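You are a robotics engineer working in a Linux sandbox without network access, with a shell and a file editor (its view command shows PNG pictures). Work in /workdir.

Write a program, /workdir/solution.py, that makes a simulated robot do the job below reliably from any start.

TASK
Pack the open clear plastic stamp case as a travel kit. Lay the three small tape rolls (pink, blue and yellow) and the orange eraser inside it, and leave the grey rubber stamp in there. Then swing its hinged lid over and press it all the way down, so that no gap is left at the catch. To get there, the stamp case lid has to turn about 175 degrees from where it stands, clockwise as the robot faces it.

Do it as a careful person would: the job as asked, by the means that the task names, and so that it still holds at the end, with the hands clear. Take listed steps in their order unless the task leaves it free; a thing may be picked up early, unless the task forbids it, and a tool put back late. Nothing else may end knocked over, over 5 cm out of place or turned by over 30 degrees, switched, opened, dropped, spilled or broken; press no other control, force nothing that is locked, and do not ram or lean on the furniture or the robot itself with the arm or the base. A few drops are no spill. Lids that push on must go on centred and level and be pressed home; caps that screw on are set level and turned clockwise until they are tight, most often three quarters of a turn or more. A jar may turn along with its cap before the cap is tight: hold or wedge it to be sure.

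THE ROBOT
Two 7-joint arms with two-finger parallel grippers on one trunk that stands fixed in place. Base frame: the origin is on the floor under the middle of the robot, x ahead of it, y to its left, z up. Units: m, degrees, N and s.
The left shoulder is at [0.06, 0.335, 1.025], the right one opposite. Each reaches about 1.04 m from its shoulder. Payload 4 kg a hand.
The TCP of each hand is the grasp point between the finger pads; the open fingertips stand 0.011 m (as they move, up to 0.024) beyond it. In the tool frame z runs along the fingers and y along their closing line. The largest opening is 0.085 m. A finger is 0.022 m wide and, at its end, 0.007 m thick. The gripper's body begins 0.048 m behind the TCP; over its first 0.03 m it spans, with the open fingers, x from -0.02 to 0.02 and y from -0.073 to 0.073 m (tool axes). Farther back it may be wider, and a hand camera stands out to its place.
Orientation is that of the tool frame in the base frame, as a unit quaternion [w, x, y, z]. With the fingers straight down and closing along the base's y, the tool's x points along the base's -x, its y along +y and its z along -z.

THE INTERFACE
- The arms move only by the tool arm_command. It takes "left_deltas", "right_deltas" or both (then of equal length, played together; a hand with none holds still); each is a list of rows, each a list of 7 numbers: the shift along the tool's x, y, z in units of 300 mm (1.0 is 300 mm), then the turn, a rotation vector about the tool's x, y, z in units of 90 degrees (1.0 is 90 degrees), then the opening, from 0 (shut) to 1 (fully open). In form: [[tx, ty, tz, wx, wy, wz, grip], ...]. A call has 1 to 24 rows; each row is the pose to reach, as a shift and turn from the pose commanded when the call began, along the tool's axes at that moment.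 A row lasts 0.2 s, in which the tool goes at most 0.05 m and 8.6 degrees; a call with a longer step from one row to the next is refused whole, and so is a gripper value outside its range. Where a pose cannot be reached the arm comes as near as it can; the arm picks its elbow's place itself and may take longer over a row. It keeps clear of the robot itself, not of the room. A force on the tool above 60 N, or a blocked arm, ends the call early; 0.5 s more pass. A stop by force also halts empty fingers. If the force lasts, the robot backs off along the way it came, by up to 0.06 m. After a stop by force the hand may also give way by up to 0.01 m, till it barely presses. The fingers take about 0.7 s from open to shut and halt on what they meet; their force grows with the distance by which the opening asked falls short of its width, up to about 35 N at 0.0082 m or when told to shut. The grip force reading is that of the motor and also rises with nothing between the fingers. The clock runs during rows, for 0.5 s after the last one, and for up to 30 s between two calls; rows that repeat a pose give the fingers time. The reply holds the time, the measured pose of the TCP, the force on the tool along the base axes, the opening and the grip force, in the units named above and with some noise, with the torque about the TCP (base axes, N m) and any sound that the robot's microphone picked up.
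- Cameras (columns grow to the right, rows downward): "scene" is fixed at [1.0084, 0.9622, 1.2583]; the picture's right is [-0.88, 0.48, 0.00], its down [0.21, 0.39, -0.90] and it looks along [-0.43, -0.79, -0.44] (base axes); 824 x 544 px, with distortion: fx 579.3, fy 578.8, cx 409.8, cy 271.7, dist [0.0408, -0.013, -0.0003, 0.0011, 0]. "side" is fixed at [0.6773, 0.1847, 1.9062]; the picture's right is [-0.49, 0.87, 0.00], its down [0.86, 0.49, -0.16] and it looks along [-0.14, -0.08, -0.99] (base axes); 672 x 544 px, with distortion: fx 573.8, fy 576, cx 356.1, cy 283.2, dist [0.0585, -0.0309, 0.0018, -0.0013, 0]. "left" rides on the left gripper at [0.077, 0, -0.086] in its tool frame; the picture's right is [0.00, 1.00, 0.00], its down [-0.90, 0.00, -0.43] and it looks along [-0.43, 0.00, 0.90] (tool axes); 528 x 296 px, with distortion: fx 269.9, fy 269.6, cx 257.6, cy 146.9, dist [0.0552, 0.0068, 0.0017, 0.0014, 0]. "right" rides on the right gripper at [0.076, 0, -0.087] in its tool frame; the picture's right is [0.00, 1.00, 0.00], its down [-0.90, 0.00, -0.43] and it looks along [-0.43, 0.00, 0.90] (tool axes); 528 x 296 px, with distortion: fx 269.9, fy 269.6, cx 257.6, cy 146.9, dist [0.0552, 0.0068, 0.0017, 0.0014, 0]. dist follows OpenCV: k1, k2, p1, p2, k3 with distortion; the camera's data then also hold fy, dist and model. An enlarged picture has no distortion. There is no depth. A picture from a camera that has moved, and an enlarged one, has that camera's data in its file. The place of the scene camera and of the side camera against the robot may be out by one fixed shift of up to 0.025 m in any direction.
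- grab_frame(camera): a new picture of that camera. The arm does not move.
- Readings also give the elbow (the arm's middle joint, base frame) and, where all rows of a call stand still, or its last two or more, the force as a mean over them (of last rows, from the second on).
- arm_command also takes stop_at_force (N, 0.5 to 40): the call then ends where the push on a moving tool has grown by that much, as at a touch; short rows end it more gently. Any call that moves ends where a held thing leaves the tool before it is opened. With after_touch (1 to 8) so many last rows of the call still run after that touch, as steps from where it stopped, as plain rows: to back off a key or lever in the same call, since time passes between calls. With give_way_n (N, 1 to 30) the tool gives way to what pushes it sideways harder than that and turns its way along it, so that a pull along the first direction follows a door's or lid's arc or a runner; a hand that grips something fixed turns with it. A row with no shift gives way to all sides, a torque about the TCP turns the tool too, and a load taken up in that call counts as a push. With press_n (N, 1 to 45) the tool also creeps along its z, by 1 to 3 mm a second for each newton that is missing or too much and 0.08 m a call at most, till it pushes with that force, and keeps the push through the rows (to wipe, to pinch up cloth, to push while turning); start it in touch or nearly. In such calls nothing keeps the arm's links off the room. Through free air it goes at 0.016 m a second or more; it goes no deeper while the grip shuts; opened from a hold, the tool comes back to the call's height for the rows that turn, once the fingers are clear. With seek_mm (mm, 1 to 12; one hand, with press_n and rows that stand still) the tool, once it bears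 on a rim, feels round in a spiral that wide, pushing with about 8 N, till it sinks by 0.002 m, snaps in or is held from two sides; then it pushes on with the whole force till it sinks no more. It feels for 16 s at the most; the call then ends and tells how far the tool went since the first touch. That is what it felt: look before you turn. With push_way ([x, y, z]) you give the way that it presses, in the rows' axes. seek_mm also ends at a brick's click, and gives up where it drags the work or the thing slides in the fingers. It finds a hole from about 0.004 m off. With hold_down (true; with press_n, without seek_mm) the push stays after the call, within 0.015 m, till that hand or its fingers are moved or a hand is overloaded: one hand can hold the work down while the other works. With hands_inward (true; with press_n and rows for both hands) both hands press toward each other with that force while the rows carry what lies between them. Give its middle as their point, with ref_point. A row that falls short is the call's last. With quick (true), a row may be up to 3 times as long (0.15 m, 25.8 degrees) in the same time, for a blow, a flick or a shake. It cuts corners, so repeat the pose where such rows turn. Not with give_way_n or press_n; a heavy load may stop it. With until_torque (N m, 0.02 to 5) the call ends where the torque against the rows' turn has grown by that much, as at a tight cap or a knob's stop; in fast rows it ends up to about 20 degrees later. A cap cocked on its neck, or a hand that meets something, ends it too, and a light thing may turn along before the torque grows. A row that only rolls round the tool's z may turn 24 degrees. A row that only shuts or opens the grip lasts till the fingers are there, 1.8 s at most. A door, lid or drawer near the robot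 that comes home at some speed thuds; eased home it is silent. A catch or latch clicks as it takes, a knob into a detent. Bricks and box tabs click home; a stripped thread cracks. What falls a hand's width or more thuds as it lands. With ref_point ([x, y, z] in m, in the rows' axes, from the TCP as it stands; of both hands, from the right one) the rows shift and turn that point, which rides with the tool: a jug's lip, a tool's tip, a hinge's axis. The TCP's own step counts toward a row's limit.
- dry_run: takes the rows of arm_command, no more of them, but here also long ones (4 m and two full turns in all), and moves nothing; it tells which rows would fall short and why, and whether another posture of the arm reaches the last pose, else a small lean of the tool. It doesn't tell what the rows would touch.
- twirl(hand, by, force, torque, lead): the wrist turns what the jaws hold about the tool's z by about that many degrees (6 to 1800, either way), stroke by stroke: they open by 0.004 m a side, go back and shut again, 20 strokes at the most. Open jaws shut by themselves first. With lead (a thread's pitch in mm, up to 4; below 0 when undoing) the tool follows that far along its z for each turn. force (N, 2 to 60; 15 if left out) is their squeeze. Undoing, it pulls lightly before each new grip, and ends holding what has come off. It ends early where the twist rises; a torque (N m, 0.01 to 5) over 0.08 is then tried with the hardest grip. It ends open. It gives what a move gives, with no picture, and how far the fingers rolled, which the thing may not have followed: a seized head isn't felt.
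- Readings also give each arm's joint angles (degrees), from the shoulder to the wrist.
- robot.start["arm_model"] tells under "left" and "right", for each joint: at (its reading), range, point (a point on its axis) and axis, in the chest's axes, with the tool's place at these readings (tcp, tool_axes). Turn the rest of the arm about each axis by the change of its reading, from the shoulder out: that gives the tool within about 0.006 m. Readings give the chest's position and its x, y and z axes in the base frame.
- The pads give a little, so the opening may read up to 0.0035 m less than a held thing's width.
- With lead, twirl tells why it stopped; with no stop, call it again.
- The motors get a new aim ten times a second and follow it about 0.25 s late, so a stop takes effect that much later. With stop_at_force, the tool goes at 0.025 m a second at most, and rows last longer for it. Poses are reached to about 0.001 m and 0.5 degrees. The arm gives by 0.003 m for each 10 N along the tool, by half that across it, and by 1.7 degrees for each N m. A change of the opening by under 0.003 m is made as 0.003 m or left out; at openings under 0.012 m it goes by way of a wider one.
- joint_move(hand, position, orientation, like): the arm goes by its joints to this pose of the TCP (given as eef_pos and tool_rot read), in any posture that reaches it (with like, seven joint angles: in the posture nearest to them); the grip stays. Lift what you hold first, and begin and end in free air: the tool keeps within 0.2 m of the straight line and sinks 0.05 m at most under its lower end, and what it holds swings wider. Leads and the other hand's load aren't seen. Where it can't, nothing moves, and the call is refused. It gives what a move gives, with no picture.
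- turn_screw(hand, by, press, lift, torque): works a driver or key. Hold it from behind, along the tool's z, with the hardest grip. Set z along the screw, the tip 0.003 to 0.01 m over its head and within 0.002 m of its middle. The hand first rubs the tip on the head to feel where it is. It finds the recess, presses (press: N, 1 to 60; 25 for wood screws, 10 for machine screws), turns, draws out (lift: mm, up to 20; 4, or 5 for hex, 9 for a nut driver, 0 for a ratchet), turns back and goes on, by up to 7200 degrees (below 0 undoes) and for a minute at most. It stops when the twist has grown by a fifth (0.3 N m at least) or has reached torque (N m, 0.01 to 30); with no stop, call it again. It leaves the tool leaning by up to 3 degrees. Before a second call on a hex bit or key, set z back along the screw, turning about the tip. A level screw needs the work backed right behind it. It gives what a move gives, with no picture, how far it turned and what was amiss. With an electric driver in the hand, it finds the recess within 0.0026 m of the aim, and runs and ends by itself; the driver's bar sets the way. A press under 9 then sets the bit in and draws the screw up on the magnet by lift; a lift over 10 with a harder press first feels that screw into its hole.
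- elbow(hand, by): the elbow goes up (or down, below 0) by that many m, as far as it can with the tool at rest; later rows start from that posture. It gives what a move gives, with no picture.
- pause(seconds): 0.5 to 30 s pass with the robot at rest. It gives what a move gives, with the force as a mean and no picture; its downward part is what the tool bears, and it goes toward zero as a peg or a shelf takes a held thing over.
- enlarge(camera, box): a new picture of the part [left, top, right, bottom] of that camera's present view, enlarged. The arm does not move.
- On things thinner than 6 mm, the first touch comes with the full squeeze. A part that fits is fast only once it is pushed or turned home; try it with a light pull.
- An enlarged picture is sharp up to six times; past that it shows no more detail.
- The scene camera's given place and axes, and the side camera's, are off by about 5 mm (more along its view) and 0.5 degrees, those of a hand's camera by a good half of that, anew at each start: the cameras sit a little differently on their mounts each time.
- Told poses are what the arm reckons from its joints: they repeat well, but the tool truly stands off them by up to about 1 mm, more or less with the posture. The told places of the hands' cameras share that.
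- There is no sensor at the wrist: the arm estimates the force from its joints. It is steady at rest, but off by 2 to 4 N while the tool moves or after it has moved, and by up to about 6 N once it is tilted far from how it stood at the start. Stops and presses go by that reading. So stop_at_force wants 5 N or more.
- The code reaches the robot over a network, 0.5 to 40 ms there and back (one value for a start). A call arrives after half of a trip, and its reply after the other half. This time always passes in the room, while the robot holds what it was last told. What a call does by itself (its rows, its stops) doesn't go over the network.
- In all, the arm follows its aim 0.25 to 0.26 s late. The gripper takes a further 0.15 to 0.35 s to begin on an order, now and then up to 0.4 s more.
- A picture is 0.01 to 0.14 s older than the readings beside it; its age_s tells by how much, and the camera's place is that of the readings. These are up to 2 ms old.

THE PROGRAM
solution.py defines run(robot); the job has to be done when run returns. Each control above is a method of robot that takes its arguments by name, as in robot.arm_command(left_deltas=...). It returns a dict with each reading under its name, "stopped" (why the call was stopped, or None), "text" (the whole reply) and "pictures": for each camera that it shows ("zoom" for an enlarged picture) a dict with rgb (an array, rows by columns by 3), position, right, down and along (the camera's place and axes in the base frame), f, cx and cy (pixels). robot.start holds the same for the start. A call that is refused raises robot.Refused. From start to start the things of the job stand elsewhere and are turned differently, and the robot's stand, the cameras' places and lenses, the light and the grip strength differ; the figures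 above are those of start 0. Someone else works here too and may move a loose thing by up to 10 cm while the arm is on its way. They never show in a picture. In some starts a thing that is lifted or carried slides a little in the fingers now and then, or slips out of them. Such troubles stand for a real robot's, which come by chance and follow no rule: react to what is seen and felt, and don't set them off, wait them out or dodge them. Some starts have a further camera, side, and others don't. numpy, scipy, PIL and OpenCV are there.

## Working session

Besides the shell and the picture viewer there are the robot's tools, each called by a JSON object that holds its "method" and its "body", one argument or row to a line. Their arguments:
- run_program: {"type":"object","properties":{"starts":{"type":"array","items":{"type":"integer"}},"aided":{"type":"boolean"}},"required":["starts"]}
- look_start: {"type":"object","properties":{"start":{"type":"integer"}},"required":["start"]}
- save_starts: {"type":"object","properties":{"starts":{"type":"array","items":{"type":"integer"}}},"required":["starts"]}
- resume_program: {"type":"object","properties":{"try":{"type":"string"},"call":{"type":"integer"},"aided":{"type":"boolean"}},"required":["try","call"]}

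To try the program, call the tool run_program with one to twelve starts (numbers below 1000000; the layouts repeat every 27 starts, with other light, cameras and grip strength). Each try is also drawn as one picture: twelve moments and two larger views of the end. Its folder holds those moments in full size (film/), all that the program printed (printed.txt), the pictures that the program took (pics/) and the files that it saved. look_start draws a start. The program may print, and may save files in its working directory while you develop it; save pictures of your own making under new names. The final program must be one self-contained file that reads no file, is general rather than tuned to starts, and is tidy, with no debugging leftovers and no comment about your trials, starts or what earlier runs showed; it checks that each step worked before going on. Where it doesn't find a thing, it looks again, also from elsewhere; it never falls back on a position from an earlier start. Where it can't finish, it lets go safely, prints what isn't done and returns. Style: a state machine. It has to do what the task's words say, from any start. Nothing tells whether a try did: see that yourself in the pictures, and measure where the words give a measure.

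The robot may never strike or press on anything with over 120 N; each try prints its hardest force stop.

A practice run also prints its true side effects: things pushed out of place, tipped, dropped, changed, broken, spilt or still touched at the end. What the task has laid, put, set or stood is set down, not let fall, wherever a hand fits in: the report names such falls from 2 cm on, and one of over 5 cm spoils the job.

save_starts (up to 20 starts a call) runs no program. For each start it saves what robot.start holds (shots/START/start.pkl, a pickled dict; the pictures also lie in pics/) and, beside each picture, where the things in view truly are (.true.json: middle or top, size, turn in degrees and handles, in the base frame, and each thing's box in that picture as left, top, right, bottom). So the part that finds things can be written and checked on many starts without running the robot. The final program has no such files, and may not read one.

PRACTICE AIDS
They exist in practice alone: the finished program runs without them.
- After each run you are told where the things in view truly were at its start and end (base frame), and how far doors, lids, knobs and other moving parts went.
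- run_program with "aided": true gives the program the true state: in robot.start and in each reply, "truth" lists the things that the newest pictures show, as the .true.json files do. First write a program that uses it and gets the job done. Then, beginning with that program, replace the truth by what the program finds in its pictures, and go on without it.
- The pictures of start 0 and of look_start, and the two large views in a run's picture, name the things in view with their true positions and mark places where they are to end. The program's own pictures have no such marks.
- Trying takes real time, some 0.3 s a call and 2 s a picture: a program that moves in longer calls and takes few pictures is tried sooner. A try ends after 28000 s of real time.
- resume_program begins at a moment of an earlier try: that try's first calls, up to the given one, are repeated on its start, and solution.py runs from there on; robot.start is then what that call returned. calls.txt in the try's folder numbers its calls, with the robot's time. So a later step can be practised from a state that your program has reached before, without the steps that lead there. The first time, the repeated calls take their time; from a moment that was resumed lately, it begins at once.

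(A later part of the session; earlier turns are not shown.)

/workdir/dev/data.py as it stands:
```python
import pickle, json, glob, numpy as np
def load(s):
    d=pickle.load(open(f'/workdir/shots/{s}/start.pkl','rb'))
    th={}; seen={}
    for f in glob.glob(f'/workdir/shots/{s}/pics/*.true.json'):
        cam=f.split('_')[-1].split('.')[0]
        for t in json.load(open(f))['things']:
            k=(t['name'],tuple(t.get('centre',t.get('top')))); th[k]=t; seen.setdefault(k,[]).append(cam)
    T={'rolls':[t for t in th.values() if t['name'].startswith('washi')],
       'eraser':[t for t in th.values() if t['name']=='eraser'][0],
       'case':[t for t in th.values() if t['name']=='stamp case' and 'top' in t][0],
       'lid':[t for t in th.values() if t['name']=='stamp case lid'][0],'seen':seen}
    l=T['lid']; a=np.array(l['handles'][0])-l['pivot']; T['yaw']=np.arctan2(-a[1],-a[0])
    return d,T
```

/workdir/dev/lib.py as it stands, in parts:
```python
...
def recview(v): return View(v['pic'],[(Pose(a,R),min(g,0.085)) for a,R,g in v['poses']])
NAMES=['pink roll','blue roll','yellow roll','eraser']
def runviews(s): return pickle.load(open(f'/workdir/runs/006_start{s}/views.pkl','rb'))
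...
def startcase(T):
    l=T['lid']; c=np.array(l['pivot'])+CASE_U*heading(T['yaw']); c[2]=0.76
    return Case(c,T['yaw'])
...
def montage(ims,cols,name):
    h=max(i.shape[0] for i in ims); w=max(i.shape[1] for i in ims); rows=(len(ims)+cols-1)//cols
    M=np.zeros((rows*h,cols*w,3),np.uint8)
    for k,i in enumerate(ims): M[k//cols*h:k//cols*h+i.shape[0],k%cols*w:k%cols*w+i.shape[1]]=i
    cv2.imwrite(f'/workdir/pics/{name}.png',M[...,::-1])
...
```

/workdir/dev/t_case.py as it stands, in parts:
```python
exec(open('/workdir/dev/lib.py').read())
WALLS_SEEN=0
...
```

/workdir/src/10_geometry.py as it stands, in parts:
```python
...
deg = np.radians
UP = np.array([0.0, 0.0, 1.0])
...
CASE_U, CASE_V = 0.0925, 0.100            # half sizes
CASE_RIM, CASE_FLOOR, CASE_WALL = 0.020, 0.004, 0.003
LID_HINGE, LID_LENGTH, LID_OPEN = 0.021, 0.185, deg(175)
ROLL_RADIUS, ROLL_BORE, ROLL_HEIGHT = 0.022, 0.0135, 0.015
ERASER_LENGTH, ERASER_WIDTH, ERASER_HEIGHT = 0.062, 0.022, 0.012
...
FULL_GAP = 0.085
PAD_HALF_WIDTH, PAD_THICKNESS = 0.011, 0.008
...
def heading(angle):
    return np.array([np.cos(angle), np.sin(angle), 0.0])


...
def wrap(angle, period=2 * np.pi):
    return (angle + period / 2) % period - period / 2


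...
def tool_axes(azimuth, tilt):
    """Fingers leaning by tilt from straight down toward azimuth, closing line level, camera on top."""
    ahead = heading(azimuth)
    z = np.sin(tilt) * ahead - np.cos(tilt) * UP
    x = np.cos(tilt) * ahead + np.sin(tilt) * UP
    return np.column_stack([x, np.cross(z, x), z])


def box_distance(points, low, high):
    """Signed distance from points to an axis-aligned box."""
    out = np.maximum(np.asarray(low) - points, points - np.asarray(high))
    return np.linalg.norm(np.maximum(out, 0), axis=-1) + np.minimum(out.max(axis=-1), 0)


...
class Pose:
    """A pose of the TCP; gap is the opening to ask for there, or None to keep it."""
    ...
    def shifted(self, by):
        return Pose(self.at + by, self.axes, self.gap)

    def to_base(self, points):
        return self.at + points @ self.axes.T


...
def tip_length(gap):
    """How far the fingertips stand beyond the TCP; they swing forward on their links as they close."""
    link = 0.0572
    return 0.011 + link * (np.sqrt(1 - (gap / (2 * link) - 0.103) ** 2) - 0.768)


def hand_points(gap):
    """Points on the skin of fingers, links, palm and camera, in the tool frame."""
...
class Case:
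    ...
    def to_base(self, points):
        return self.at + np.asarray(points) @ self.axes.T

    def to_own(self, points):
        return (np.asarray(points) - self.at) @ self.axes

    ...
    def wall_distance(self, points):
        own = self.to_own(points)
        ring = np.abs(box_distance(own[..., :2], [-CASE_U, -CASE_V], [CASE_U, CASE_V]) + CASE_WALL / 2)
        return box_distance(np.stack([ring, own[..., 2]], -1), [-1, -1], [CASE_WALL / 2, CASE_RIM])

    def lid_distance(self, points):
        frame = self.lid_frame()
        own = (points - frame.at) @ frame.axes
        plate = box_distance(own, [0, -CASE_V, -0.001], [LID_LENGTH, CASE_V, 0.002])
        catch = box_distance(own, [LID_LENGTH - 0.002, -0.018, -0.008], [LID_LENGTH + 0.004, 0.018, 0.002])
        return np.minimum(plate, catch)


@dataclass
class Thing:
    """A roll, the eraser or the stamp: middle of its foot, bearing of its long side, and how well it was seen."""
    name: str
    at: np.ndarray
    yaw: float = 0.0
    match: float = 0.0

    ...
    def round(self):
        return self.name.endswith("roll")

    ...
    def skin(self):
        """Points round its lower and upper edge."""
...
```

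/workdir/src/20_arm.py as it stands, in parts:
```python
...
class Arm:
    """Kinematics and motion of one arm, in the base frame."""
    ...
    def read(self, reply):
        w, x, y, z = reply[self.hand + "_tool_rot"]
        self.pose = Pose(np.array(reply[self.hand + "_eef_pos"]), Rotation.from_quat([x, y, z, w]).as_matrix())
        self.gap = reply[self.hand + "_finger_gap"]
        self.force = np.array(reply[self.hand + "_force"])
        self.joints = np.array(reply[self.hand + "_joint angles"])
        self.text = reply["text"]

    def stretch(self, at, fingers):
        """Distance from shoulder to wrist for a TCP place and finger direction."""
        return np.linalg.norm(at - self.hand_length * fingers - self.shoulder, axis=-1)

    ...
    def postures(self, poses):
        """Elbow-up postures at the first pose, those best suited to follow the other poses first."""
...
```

```bash
cd /workdir; cat > src/40_pickplan.py <<'EOF'


# ---------------------------------------------------------------- planning to move one thing into the tray

TIP_CLEARANCE = 0.003                     # between the fingertips and what the gripped thing stands on
SQUEEZE, RELEASE = 0.010, 0.014           # opening asked below the thing's width to hold it, and above it to let go
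CARRY_HEIGHT = 0.032                      # of the thing's foot over the desk: clear of the rim, and no more
HOVER = 0.12                              # joint moves begin and end this far above the work
TILTS = deg([0, 12, 24, 36, 48, 60])


@dataclass(frozen=True)
class Grip:
    """A way to hold a thing. The tilt is the same at picking and at placing, so the thing stays level."""
    tilt: float
    width: float
    twist: float = 0.0                    # the thing's yaw less the tool's azimuth

    def pose(self, foot, azimuth, gap=None):
        axes = tool_axes(azimuth, self.tilt)
        behind = np.interp(self.tilt, deg([0, 25, 60]), [PAD_HALF_WIDTH, 0.006, -0.003])
        lowest_corner = foot - behind * heading(azimuth) + TIP_CLEARANCE * UP
        return Pose(lowest_corner - axes @ [-PAD_HALF_WIDTH, 0, tip_length(self.width)], axes, gap)

    def low_points(self, azimuth, *gaps):
        """The hand's points, from the thing's foot, that are low enough to meet anything of the job."""
        pose = self.pose(np.zeros(3), azimuth)
        points = np.vstack([pose.to_base(hand_points(gap)) for gap in gaps])
        return points[points[:, 2] < 0.06]


@dataclass
class Pick:
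    """How one arm takes a thing: from above, or from behind where the lid hangs over it."""
    arm: Arm
    thing: Thing
    grip: Grip
    azimuth: float
    opening: float
    from_behind: bool
    cost: float = 0.0

    @property
    def way_in(self):
        """From the grasp back to where the last stretch of the approach begins."""
        return 0.004 * UP - 0.05 * heading(self.azimuth) if self.from_behind else 0.03 * UP

    def poses(self):
        """Hover, ready and grasp pose."""
        grasp = self.grip.pose(self.thing.at, self.azimuth, self.opening)
        return grasp.shifted(self.way_in * [1, 1, 0] + HOVER * UP), grasp.shifted(self.way_in), grasp


@dataclass
class Slot:
    """Where in the tray a held thing goes, and the tool's azimuth there."""
    thing: Thing
    azimuth: float
    cost: float


class Scene:
    """What stands in the way of the hand: the case and the other things."""

    def __init__(self, case, others):
        self.case, self.others = case, others

    def distance(self, points, lid=True):
        distances = [self.case.wall_distance(points)] + [other.distance(points) for other in self.others]
        return np.minimum.reduce(distances + [self.case.lid_distance(points)] if lid else distances)


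def crowding(clearance):
    return (np.maximum(0.014 - clearance, 0) / 0.004) ** 2 + (np.maximum(0.005 - clearance, 0) / 0.001) ** 2


def awkwardness(arm, grip, at, azimuth):
    """Cost of holding the tool there: far or cramped reach, a turned wrist, reaching across the body."""
    fingers = tool_axes(azimuth, grip.tilt)[:, 2]
    low, high = arm.stretch(at, fingers), arm.stretch(at + HOVER * UP, fingers)
    far, near = np.maximum(low, high), np.minimum(low, high)
    turned = wrap(azimuth - arm.azimuth(np.reshape(at, (-1, 3)).mean(axis=0))) / deg(75)
    return (np.where((far > 0.715) | (near < 0.27), np.inf, 0) + (np.maximum(far - 0.63, 0) / 0.04) ** 2
            + (np.maximum(0.36 - near, 0) / 0.05) ** 2 + turned ** 2 * (1 + grip.tilt / deg(40))
            + (np.maximum(-arm.outward * at[..., 1], 0) / 0.25) ** 2)


def grips(thing):
    """Grips and azimuths for a thing: a roll from any side, the eraser by its flanks or by its ends."""
    if thing.round:
        return [(Grip(tilt, 2 * ROLL_RADIUS), azimuth) for tilt in TILTS for azimuth in deg(np.arange(0, 360, 15))]
    return [(Grip(tilt, width, twist), thing.yaw - twist + half_turn) for tilt in TILTS for half_turn in (0, np.pi)
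            for width, twist in ((ERASER_WIDTH, 0.0), (ERASER_LENGTH, np.pi / 2))]


def approach_cost(pick, scene):
    """Cost of the room that the fingers, and then the thing, have on their way in and out."""
    hand = pick.grip.low_points(pick.azimuth, pick.opening, pick.grip.width)
    steps = np.linspace(0, 1, 7)[:, None, None] * pick.way_in
    if pick.from_behind:
        steps = np.vstack([steps, pick.way_in + np.linspace(0.01, 0.03, 3)[:, None, None] * UP])
    points = pick.thing.at + hand + steps
    lifted = pick.thing.skin() + pick.way_in + np.linspace(0, 0.03, 7)[:, None, None] * UP
    room = scene.distance(points, lid=False).min()
    lid_room = min(scene.case.lid_distance(points).min(), scene.case.lid_distance(lifted).min() + 0.003)
    cost = crowding(min(room, lid_room))
    if pick.from_behind and pick.grip.tilt >= TILTS[-1]:      # fingers this flat may slip under the lid and raise it
        depth = scene.case.depth_under_lid(pick.thing.at - np.array([[0.0], [0.05]]) * heading(pick.azimuth))
        cost = min(cost, crowding(room) + 15 + (max(depth[1] + ROLL_RADIUS, 0) / 0.006) ** 2)
    return cost


def picks(arms, thing, scene):
    """The ways to take a thing, the best first."""
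    found = []
    for grip, azimuth in grips(thing):
        at = grip.pose(thing.at, azimuth).at
        reach = {arm: awkwardness(arm, grip, at, azimuth) for arm in arms}
        if min(reach.values()) > 25:
            continue
        options = []
        for spare, from_behind in product((0.036, 0.022, 0.013), (False, True)):
            pick = Pick(None, thing, grip, azimuth, min(grip.width + spare, FULL_GAP), from_behind)
            narrow = ((0.036 - pick.opening + grip.width) / 0.011) ** 2
            options.append(replace(pick, cost=approach_cost(pick, scene) + narrow + 3 * from_behind))
            if options[0].cost < 2:
                break
        best = min(options, key=lambda option: option.cost)
        found += [replace(best, arm=arm, cost=best.cost + cost + (grip.tilt / deg(30)) ** 2)
                  for arm, cost in reach.items() if cost <= 25]
    return sorted(found, key=lambda pick: pick.cost)


def slots(arm, thing, grip, scene):
    """For each azimuth of the tool, the best free place in the tray. Corners come first, to save room."""
    own = np.array(list(product(np.linspace(-0.056, 0.056, 15), np.linspace(-0.064, 0.064, 17), [CASE_FLOOR])))
    feet, found = scene.case.to_base(own), []
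    central = 4 * (1 - np.abs(own[:, 0]) / 0.056) + 4 * (1 - np.abs(own[:, 1]) / 0.064)
    for azimuth in scene.case.yaw + deg(np.arange(0, 360, 22.5)):
        pose = grip.pose(np.zeros(3), azimuth)
        reach = awkwardness(arm, grip, feet + pose.at, azimuth)
        if reach.min() > 12:
            continue
        placed = Thing(thing.name, np.zeros(3), azimuth + grip.twist)
        hand = grip.low_points(azimuth, grip.width + RELEASE)
        room = np.minimum(scene.distance(feet[:, None] + hand).min(axis=1),
                          scene.distance(feet[:, None] + placed.skin()[::2]).min(axis=1) - 0.002)
        cost = crowding(room) + reach + central
        found.append(Slot(replace(placed, at=feet[cost.argmin()]), azimuth, cost.min()))
    return found


def transfers(options, scene, count=6):
    """The best pairs of a pick and a slot."""
    known, found = {}, []
    for pick in options:
        if len(found) >= count and pick.cost > found[0][0] - min(slot.cost for _, _, slot in found) + 2:
            break
        key = pick.arm, pick.grip
        if key not in known:
            known[key] = slots(pick.arm, pick.thing, pick.grip, scene)
        costs = [slot.cost + (wrap(slot.azimuth - pick.azimuth) / deg(100)) ** 2 for slot in known[key]]
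        if costs:
            found.append((pick.cost + min(costs), pick, known[key][int(np.argmin(costs))]))
            found.sort(key=lambda entry: entry[0])
    return [(pick, slot) for _, pick, slot in found[:count]]


def carry_path(pick, slot, scene):
    """Poses from the ready pose to just above the slot, rising no more than is needed to clear everything."""
    grip, start = pick.grip, pick.thing.at + pick.way_in
    ahead = pick.arm.azimuth(start)
    turn = wrap(slot.azimuth - ahead) - wrap(pick.azimuth - ahead)
    count = int(max(np.linalg.norm(slot.thing.at - start) / 0.02, abs(turn) / deg(6))) + 2
    feet, azimuths = np.linspace(start, slot.thing.at, count), pick.azimuth + np.linspace(0, turn, count)
    feet[:, 2] = scene.case.at[2] + CARRY_HEIGHT
    for foot, azimuth in zip(feet, azimuths):
        held = Thing(pick.thing.name, np.zeros(3), azimuth + grip.twist)
        points = np.vstack([held.skin(), grip.low_points(azimuth, grip.width)])
        while scene.distance(foot + points).min() < 0.010:
            foot[2] += 0.002
    feet[:, 2] = ndimage.maximum_filter1d(feet[:, 2], 3)
    return [grip.pose(foot, azimuth) for foot, azimuth in zip(feet, azimuths)]
EOF
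python3 - <<'EOF'
s=open('/workdir/src/10_geometry.py').read()
s=s.replace('''        return np.minimum(plate, catch)
''','''        return np.minimum(plate, catch)

    def depth_under_lid(self, points):
        """How far inside the open lid's outline the points lie, seen from above."""
        return -box_distance(self.to_own(points)[..., :2], [-CASE_U - LID_LENGTH, -CASE_V], [-CASE_U, CASE_V])

    def depth_in_tray(self, points):
        """How far inside the walls the points lie, seen from above."""
        return -box_distance(self.to_own(points)[..., :2], [-CASE_U, -CASE_V], [CASE_U, CASE_V]) - CASE_WALL
''')
open('/workdir/src/10_geometry.py','w').write(s)
EOF
cat > dev/t_plan.py <<'EOF'
exec(open('/workdir/dev/lib.py').read())
class R: pass
ims=[]
for s in map(int,sys.argv[2:]):
    d,T=load(s); r=R(); r.start=d; arms=[Arm(r,h) for h in('left','right')]; case=startcase(T)
    things=[Thing('pink roll',np.array([*t['centre'][:2],0.76])) for t in T['rolls']]+[Thing('eraser',np.array([*T['eraser']['centre'][:2],0.76]),deg(T['eraser']['yaw']))]
    things.sort(key=lambda t:-case.depth_under_lid(t.at))
    done=[Thing('stamp',case.to_base([-0.043,-0.074,0.004]),case.yaw)]; o=f'{s}:'; t0=time.time()
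    im=np.full((260,260,3),255,np.uint8); px=lambda P:(case.to_own(P)[:,:2]*[1000,-1000]+130).round().astype(int)
    cv2.rectangle(im,(130-90,130-97),(130+90,130+97),(0,0,0)); cv2.putText(im,str(s),(2,14),0,0.5,(0,0,0))
    while things:
        th=things.pop(0); sc=Scene(case,things+done)
        tr=transfers(picks(arms,th,sc),sc)
        if not tr: o+=' NONE'; continue
        p,sl=tr[0]; path=carry_path(p,sl,sc); q=p.arm.postures([*p.poses(),path[0],path[len(path)//2],path[-1]])
        room=sc.distance(sl.thing.at+p.grip.low_points(sl.azimuth,p.grip.width+RELEASE)).min()
        o+=f" {th.name[0]}{p.arm.hand[0].upper()} t{np.degrees(p.grip.tilt):2.0f} a{np.degrees(wrap(p.azimuth-p.arm.azimuth(th.at))):4.0f} o{(p.opening-p.grip.width)*1000:2.0f}{'B' if p.from_behind else ' '} c{p.cost:4.1f}+{sl.cost:4.1f} r{room*1000:2.0f} q{len(q)} |"
        done.append(sl.thing)
        for x in px(sl.thing.at+p.grip.low_points(sl.azimuth,p.grip.width+RELEASE)[p.grip.low_points(sl.azimuth,p.grip.width+RELEASE)[:,2]<0.02]): cv2.circle(im,tuple(map(int,x)),1,(255,0,0))
    for th in done: cv2.polylines(im,[cv2.convexHull(px(th.skin()))],True,(0,0,255))
    ims.append(im); print(o,round(time.time()-t0),flush=True)
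montage(ims,5,'m_plan'+sys.argv[1])
EOF
export OMP_NUM_THREADS=1; python3 dev/t_plan.py a $(seq 0 13) > /tmp/a.txt & python3 dev/t_plan.py b $(seq 14 26) > /tmp/b.txt; wait; cat /tmp/a.txt /tmp/b.txt
```

```text
0: pL t12 a -24 o36  c 0.3+ 2.5 r10 q1 | eL t24 a  59 o36  c 1.9+ 1.9 r12 q2 | pL t24 a  -2 o36  c 0.6+ 2.2 r17 q1 | pL t24 a   1 o36  c 1.8+ 5.3 r14 q1 | 9
1: eL t12 a -81 o36  c 1.7+ 2.2 r13 q2 | pR t12 a   7 o36  c 0.2+ 2.2 r18 q1 | pL t36 a  -6 o36  c 1.5+ 2.2 r14 q1 | pR t24 a   9 o36  c 0.7+ 6.9 r11 q1 | 6
2: pR t12 a  -2 o36  c 0.2+ 2.2 r16 q1 | eL t 0 a  27 o36  c 0.1+ 1.8 r13 q1 | pL t24 a  -5 o36  c 0.6+ 2.1 r15 q1 | pR t36 a  11 o36  c 1.5+ 6.1 r10 q1 | 7
3: pL t36 a   9 o36  c 1.8+ 2.1 r15 q1 | pL t 0 a -11 o36  c 0.0+ 2.2 r17 q1 | eL t24 a   5 o36  c 0.6+ 2.1 r12 q1 | pR t36 a  21 o36  c 1.6+ 6.0 r11 q1 | 6
4: pL t 0 a -43 o36  c 0.3+ 2.2 r13 q1 | eL t 0 a -64 o36  c 0.7+ 2.1 r12 q2 | pR t12 a   5 o36  c 0.2+ 2.1 r16 q1 | pR t12 a  16 o36  c 0.2+ 5.6 r12 q1 | 9
5: pR t24 a   7 o36  c 0.7+ 2.1 r14 q1 | pR t12 a   8 o36  c 0.2+ 2.1 r16 q1 | pL t24 a   0 o36  c 0.6+ 2.6 r14 q1 | eL t24 a -44 o36  c 1.2+ 6.4 r12 q2 | 6
6: pR t36 a  55 o36  c 5.7+ 2.3 r12 q2 | pR t24 a  -0 o36  c 0.7+ 2.1 r14 q1 | pL t36 a  -4 o36  c 1.5+ 2.4 r14 q1 | eR t36 a  13 o36  c 2.4+ 5.6 r12 q1 | 5
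7: pR t12 a  12 o36  c 0.2+ 2.3 r11 q1 | pR t36 a  -3 o36  c 1.4+ 2.5 r12 q1 | eL t36 a  -2 o36  c 1.4+ 4.1 r12 q1 | pL t48 a  -5 o36  c 2.6+ 5.1 r12 q1 | 5
8: pR t24 a   8 o36  c 0.7+ 2.6 r13 q1 | pL t12 a   0 o36  c 0.2+ 2.1 r18 q1 | pL t36 a   7 o36  c 1.8+ 2.1 r14 q1 | eL t24 a -21 o36  c 1.1+ 5.8 r12 q1 | 7
9: pL t24 a  -4 o36  c 0.6+ 2.1 r17 q1 | pL t36 a  -2 o36  c 1.9+ 2.1 r14 q1 | pL t12 a  -0 o36  c 0.2+ 2.4 r16 q1 | eL t12 a -27 o23  c 1.7+ 6.1 r18 q1 | 7
10: pR t12 a  62 o36  c 1.4+ 2.2 r16 q2 | pR t12 a   3 o36  c 0.2+ 2.7 r15 q1 | eL t24 a -39 o36  c 1.1+ 3.0 r12 q2 | pL t24 a -10 o36  c 0.7+ 5.6 r17 q1 | 9
11: eL t60 a   9 o36B c22.4+ 1.8 r14 q2 | pL t24 a  -9 o36  c 0.7+ 2.6 r10 q1 | pR t36 a  -0 o36  c 1.4+ 2.2 r14 q1 | pR t24 a   8 o36  c 0.7+ 4.8 r16 q1 | 6
12: eL t24 a -22 o23  c 2.2+ 2.0 r17 q1 | pL t24 a  -5 o36  c 0.6+ 2.1 r17 q1 | pR t36 a  -5 o36  c 1.4+ 2.6 r12 q1 | pR t36 a  -4 o36  c 1.4+ 7.0 r10 q1 | 6
13: eL t60 a -70 o23B c25.6+ 2.2 r13 q2 | pL t12 a -15 o36  c 0.2+ 2.6 r16 q1 | pR t36 a  -1 o36  c 1.5+ 2.5 r10 q1 | pR t36 a  14 o36  c 1.5+ 5.1 r14 q1 | 4
14: pL t24 a  -7 o36  c 0.8+ 2.3 r14 q1 | pR t24 a  14 o36  c 0.7+ 3.1 r13 q1 | pL t12 a  -6 o36  c 0.2+ 2.2 r14 q1 | eL t24 a  16 o36  c 0.7+ 5.8 r12 q1 | 8
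15: eL t24 a -35 o36  c 1.0+ 2.2 r16 q2 | pR t24 a   1 o36  c 0.7+ 2.2 r17 q1 | pR t24 a  10 o36  c 0.7+ 2.4 r17 q1 | pL t36 a -17 o36  c 1.5+ 5.7 r11 q1 | 6
16: pR t12 a  13 o36  c 0.2+ 2.1 r16 q1 | pR t24 a   3 o36  c 0.6+ 2.1 r14 q1 | pL t36 a -11 o36  c 1.5+ 2.6 r12 q1 | eL t36 a  10 o36  c 1.5+ 6.8 r10 q1 | 6
17: eR t12 a  35 o36  c 0.7+ 2.0 r12 q1 | pR t 0 a  -1 o36  c 0.0+ 2.2 r14 q1 | pR t 0 a  20 o36  c 0.1+ 2.1 r17 q1 | pR t 0 a  36 o36  c 0.4+ 5.5 r11 q2 | 8
18: pL t24 a  -8 o36  c 0.7+ 2.6 r15 q1 | eL t24 a  44 o36  c 1.7+ 2.2 r12 q2 | pR t12 a  14 o36  c 0.2+ 2.2 r14 q1 | pR t12 a   4 o36  c 0.2+ 4.7 r15 q1 | 7
19: pR t12 a   2 o36  c 0.2+ 2.4 r11 q1 | pR t12 a   4 o36  c 0.2+ 2.6 r11 q1 | pL t 0 a -14 o36  c 0.0+ 2.1 r17 q1 | eL t12 a  41 o36  c 0.6+ 4.7 r16 q1 | 11
20: eR t24 a -21 o22  c 6.5+ 1.8 r12 q1 | pR t36 a -11 o36  c 2.0+ 2.5 r13 q1 | pR t 0 a   4 o36  c 0.0+ 2.2 r13 q1 | pR t24 a   6 o36  c 0.6+ 5.4 r16 q1 | 7
21: pR t24 a  18 o36  c 0.7+ 2.4 r14 q1 | pR t36 a   7 o36  c 1.5+ 3.2 r12 q1 | pL t12 a -14 o36  c 0.2+ 2.5 r11 q1 | eL t24 a -56 o23  c 3.0+ 5.2 r10 q2 | 7
22: pL t24 a -45 o36  c 1.2+ 2.7 r14 q2 | eL t36 a -60 o36  c 2.8+ 3.0 r12 q2 | pR t24 a   1 o36  c 0.6+ 2.2 r17 q1 | pR t24 a   9 o36  c 0.7+ 4.8 r11 q1 | 7
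23: pL t12 a  -2 o36  c 0.2+ 2.1 r18 q1 | eL t24 a -53 o36  c 1.4+ 2.0 r12 q2 | pR t24 a   6 o36  c 0.6+ 2.7 r11 q1 | pR t24 a  10 o36  c 0.7+ 5.5 r11 q1 | 7
24: eL t24 a  -7 o13  c16.6+ 3.6 r11 q1 | pL t36 a  -1 o36  c 1.4+ 2.3 r12 q1 | pR t48 a   5 o36  c 2.6+ 2.1 r12 q1 | pR t36 a   8 o36  c 1.5+ 9.2 r 6 q1 | 5
25: pL t60 a -30 o36B c22.7+ 1.7 r13 q3 | eL t12 a  17 o36  c 0.7+ 1.8 r13 q1 | pL t24 a  -8 o36  c 0.8+ 2.5 r14 q1 | pL t36 a   3 o36  c 1.7+ 5.3 r11 q1 | 7
26: eL t60 a -18 o23  c24.8+ 2.3 r13 q2 | pL t24 a   3 o36  c 1.0+ 2.5 r14 q1 | pR t24 a   8 o36  c 0.7+ 2.2 r14 q1 | pR t48 a   5 o36  c 2.6+ 5.2 r 9 q1 | 4
```

View /workdir/pics/m_plana.png

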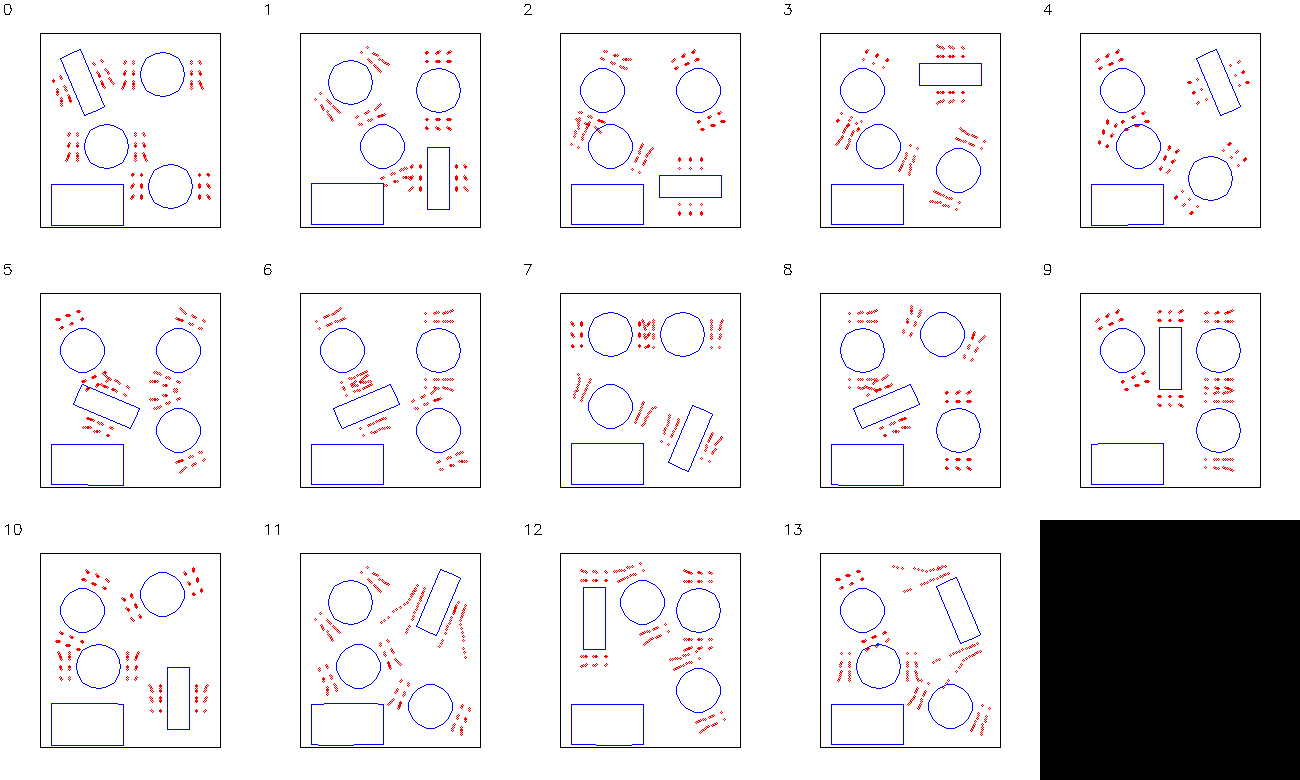

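```bash
cd /workdir; python3 - <<'EOF'
s=open('src/40_pickplan.py').read()
s=s.replace('''    twist: float = 0.0                    # the thing's yaw less the tool's azimuth
''','''    twist: float = 0.0                    # the thing's yaw less the tool's azimuth
    offset: float = 0.0                   # how far behind the thing's middle the pads take it
''')
s=s.replace("behind = np.interp(self.tilt,","behind = self.offset + np.interp(self.tilt,")
s=s.replace('''    return [(Grip(tilt, width, twist), thing.yaw - twist + half_turn) for tilt in TILTS for half_turn in (0, np.pi)
            for width, twist in ((ERASER_WIDTH, 0.0), (ERASER_LENGTH, np.pi / 2))]
''','''    holds = [(ERASER_WIDTH, 0.0, offset) for offset in (0, -0.01, 0.01, -0.02, 0.02)] + [(ERASER_LENGTH, np.pi / 2, 0)]
    return [(Grip(tilt, width, twist, offset), thing.yaw - twist + half_turn)
            for tilt in TILTS for half_turn in (0, np.pi) for width, twist, offset in holds]
''')
s=s.replace('''        found += [replace(best, arm=arm, cost=best.cost + cost + (grip.tilt / deg(30)) ** 2)
                  for arm, cost in reach.items() if cost <= 25]''','''        best.cost += (grip.tilt / deg(30)) ** 2 + abs(grip.offset) / 0.006
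        found += [replace(best, arm=arm, cost=best.cost + cost) for arm, cost in reach.items() if cost <= 25]''')
open('src/40_pickplan.py','w').write(s)
EOF
cat > dev/t_tight.py <<'EOF'
exec(open('/workdir/dev/lib.py').read())
class R: pass
ims=[]
for s in (11,13,20,24,25,26):
    d,T=load(s); r=R(); r.start=d; arms=[Arm(r,h) for h in('left','right')]; case=startcase(T)
    things=[Thing('pink roll',np.array([*t['centre'][:2],0.76])) for t in T['rolls']]+[Thing('eraser',np.array([*T['eraser']['centre'][:2],0.76]),deg(T['eraser']['yaw']))]
    things.sort(key=lambda t:-case.depth_under_lid(t.at)); th=things.pop(0); sc=Scene(case,things)
    ps=picks(arms,th,sc); p=ps[0]
    print(s,[(round(q.cost,1),round(np.degrees(q.grip.tilt)),q.grip.width,q.grip.offset,round(q.opening-q.grip.width,3),q.from_behind) for q in ps[:3]])
    im=np.full((400,400,3),255,np.uint8); px=lambda P:((P-th.at)[:,[1,0]]*-1500+200).round().astype(int)
    for t in things+[th]: cv2.polylines(im,[cv2.convexHull(px(t.skin()))],True,(0,0,255))
    for u0,u1,c in((-CASE_U,CASE_U,(0,0,0)),(-CASE_U-0.184,-CASE_U,(0,160,0))): cv2.polylines(im,[px(case.to_base([(u0,-.1,0),(u1,-.1,0),(u1,.1,0),(u0,.1,0)]))],True,c)
    P=p.grip.low_points(p.azimuth,p.opening)
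    for x in px(th.at+P[P[:,2]<0.04]): cv2.circle(im,tuple(map(int,x)),1,(255,0,0))
    cv2.putText(im,str(s),(2,14),0,0.5,(0,0,0)); ims.append(im)
montage(ims,3,'m_plana')
EOF
python3 dev/t_tight.py | sed 's/np.float64//g'
```

```text
11 [((22.4), 60, 0.022, 0, 0.036, True), ((24.0), 60, 0.022, -0.01, 0.036, True), ((25.6), 60, 0.022, -0.02, 0.036, True)]
13 [((12.5), 0, 0.022, 0.02, 0.036, True), ((13.8), 0, 0.022, 0.01, 0.036, True), ((23.3), 12, 0.022, -0.01, 0.036, False)]
20 [((3.1), 24, 0.022, -0.01, 0.036, False), ((3.7), 12, 0.022, 0, 0.036, False), ((3.8), 24, 0.022, 0, 0.022, False)]
24 [((16.6), 24, 0.062, 0, 0.013, False), ((23.4), 60, 0.062, 0, 0.023, True), ((31.2), 36, 0.062, 0, 0.013, False)]
25 [((22.7), 60, 0.044, 0.0, 0.036, True), ((22.9), 60, 0.044, 0.0, 0.036, True), ((23.6), 60, 0.044, 0.0, 0.036, True)]
26 [((24.8), 60, 0.062, 0, 0.023, False), ((26.6), 36, 0.062, 0, 0.023, True), ((26.9), 24, 0.062, 0, 0.013, True)]
```

View /workdir/pics/m_plana.png

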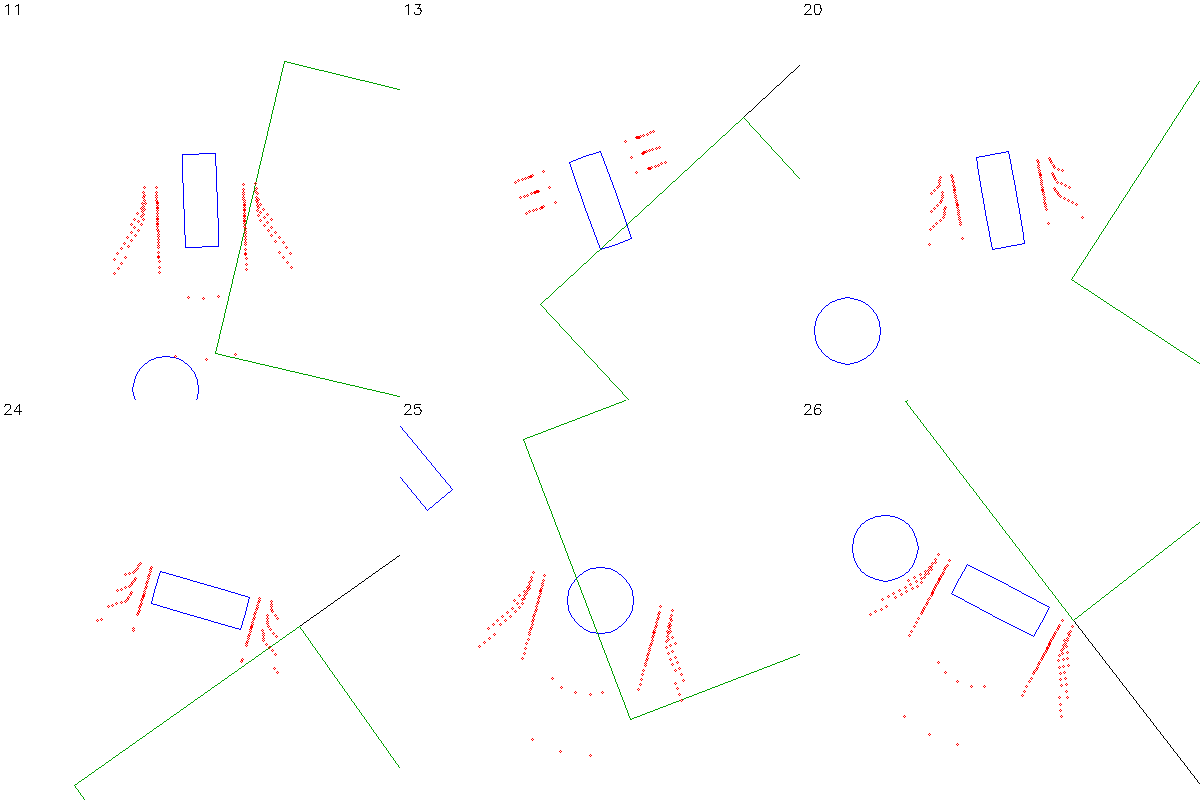

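```bash
cd /workdir; python3 - <<'EOF'
s=open('src/40_pickplan.py').read()
i=s.index('def approach_cost'); j=s.index('def picks')
s=s[:i]+'''def approach_cost(pick, scene):
    """Cost of the room that the fingers have on their way in, and the thing on its way out.

    The fingertips must clear everything. Higher up a finger may brush the lid's edge, which gives way
    lightly; a finger that lies flat enough just raises it.
    """
    case, hand = scene.case, pick.grip.low_points(pick.azimuth, pick.opening, pick.grip.width)
    points = pick.thing.at + hand + np.linspace(0, 1, 6)[:, None, None] * pick.way_in
    over_lid = points[..., 2] - case.lid_height(points)
    meets_lid = (over_lid < 0.008) & (over_lid > -0.005 if pick.from_behind else True)
    meets_lid[-1] = over_lid[-1] < 0.008
    lid_room = np.where(meets_lid, -case.depth_under_lid(points), 1.0)
    tips = hand[:, 2] < 0.02
    give = np.full((len(points), 1), 0.15 if pick.from_behind and pick.grip.tilt >= TILTS[-1] else 0.5)
    give[-1] = 0.5
    way_out = -case.depth_under_lid(pick.thing.skin() + pick.way_in).max() if pick.below(case) else 1.0
    return crowding(min(scene.distance(points, lid=False).min(), lid_room[:, tips].min(),
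                        (give * lid_room).min() + 0.007, 0.5 * way_out + 0.007))


'''+s[j:]
s=s.replace('''    def poses(self):
        """Hover, ready and grasp pose."""''','''    def below(self, case):
        return self.thing.at[2] < case.at[2] + LID_HINGE / 2

    def poses(self):
        """Hover, ready and grasp pose."""''')
s=s.replace('''    over_lid = points[..., 2] - case.lid_height(points)
    meets_lid = (over_lid < 0.008) & (over_lid > -0.005 if pick.from_behind else True)
    meets_lid[-1] = over_lid[-1] < 0.008
''','''    cost = crowding(scene.distance(points, lid=False).min())
    if pick.thing.at[2] > case.at[2] + LID_HINGE / 2:         # it lies on the lid
        return cost
    over_lid = points[..., 2] - case.lid_height(points)
    meets_lid = (over_lid < 0.008) & (over_lid > -0.005 if pick.from_behind else True)
    meets_lid[-1] = over_lid[-1] < 0.008
''').replace('''.max() if pick.below(case) else 1.0
    return crowding(min(scene.distance(points, lid=False).min(), lid_room[:, tips].min(),
                        (give * lid_room).min() + 0.007, 0.5 * way_out + 0.007))
''','''.max()
    return max(cost, crowding(min(lid_room[:, tips].min(), (give * lid_room).min() + 0.007, 0.5 * way_out + 0.007)))
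''').replace('''    def below(self, case):
        return self.thing.at[2] < case.at[2] + LID_HINGE / 2

''','')
open('src/40_pickplan.py','w').write(s)
s=open('src/10_geometry.py').read()
s=s.replace('''    def depth_under_lid(self''','''    def lid_height(self, points):
        """Height of the open lid's plate over or under the points."""
        beyond_hinge = np.clip(-CASE_U - self.to_own(points)[..., 0], 0, LID_LENGTH)
        return self.at[2] + LID_HINGE - beyond_hinge * np.tan(LID_OPEN)

    def depth_under_lid(self''')
open('src/10_geometry.py','w').write(s)
EOF
sed -i 's/    print(s,\[/    print(s,th.at.round(2),[/' dev/t_tight.py; python3 dev/t_tight.py | sed 's/np.float64//g'
```

```text
11 [0.79 0.25 0.76] [((31.0), 12, 0.022, -0.02, 0.013, False), ((40.6), 12, 0.022, -0.01, 0.013, False), ((48.2), 24, 0.022, -0.02, 0.013, False)]
13 [0.69 0.34 0.76] [((11.4), 0, 0.022, 0.01, 0.036, True), ((12.5), 0, 0.022, 0.02, 0.036, True), ((13.0), 0, 0.022, 0, 0.036, True)]
20 [0.75 0.08 0.76] [((3.0), 24, 0.022, 0, 0.036, False), ((3.2), 24, 0.022, -0.01, 0.036, False), ((3.9), 12, 0.022, 0, 0.036, False)]
24 [0.82 0.21 0.76] [((8.2), 24, 0.062, 0, 0.022, False), ((30.8), 36, 0.062, 0, 0.023, False), ((175.4), 48, 0.062, 0, 0.013, False)]
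25 [0.61 0.48 0.76] [((14.8), 60, 0.044, 0.0, 0.036, True), ((15.5), 60, 0.044, 0.0, 0.036, True), ((22.8), 60, 0.044, 0.0, 0.022, True)]
26 [0.79 0.21 0.76] [((9.1), 60, 0.062, 0, 0.023, False), ((23.8), 36, 0.062, 0, 0.023, True), ((27.0), 24, 0.062, 0, 0.013, True)]
```

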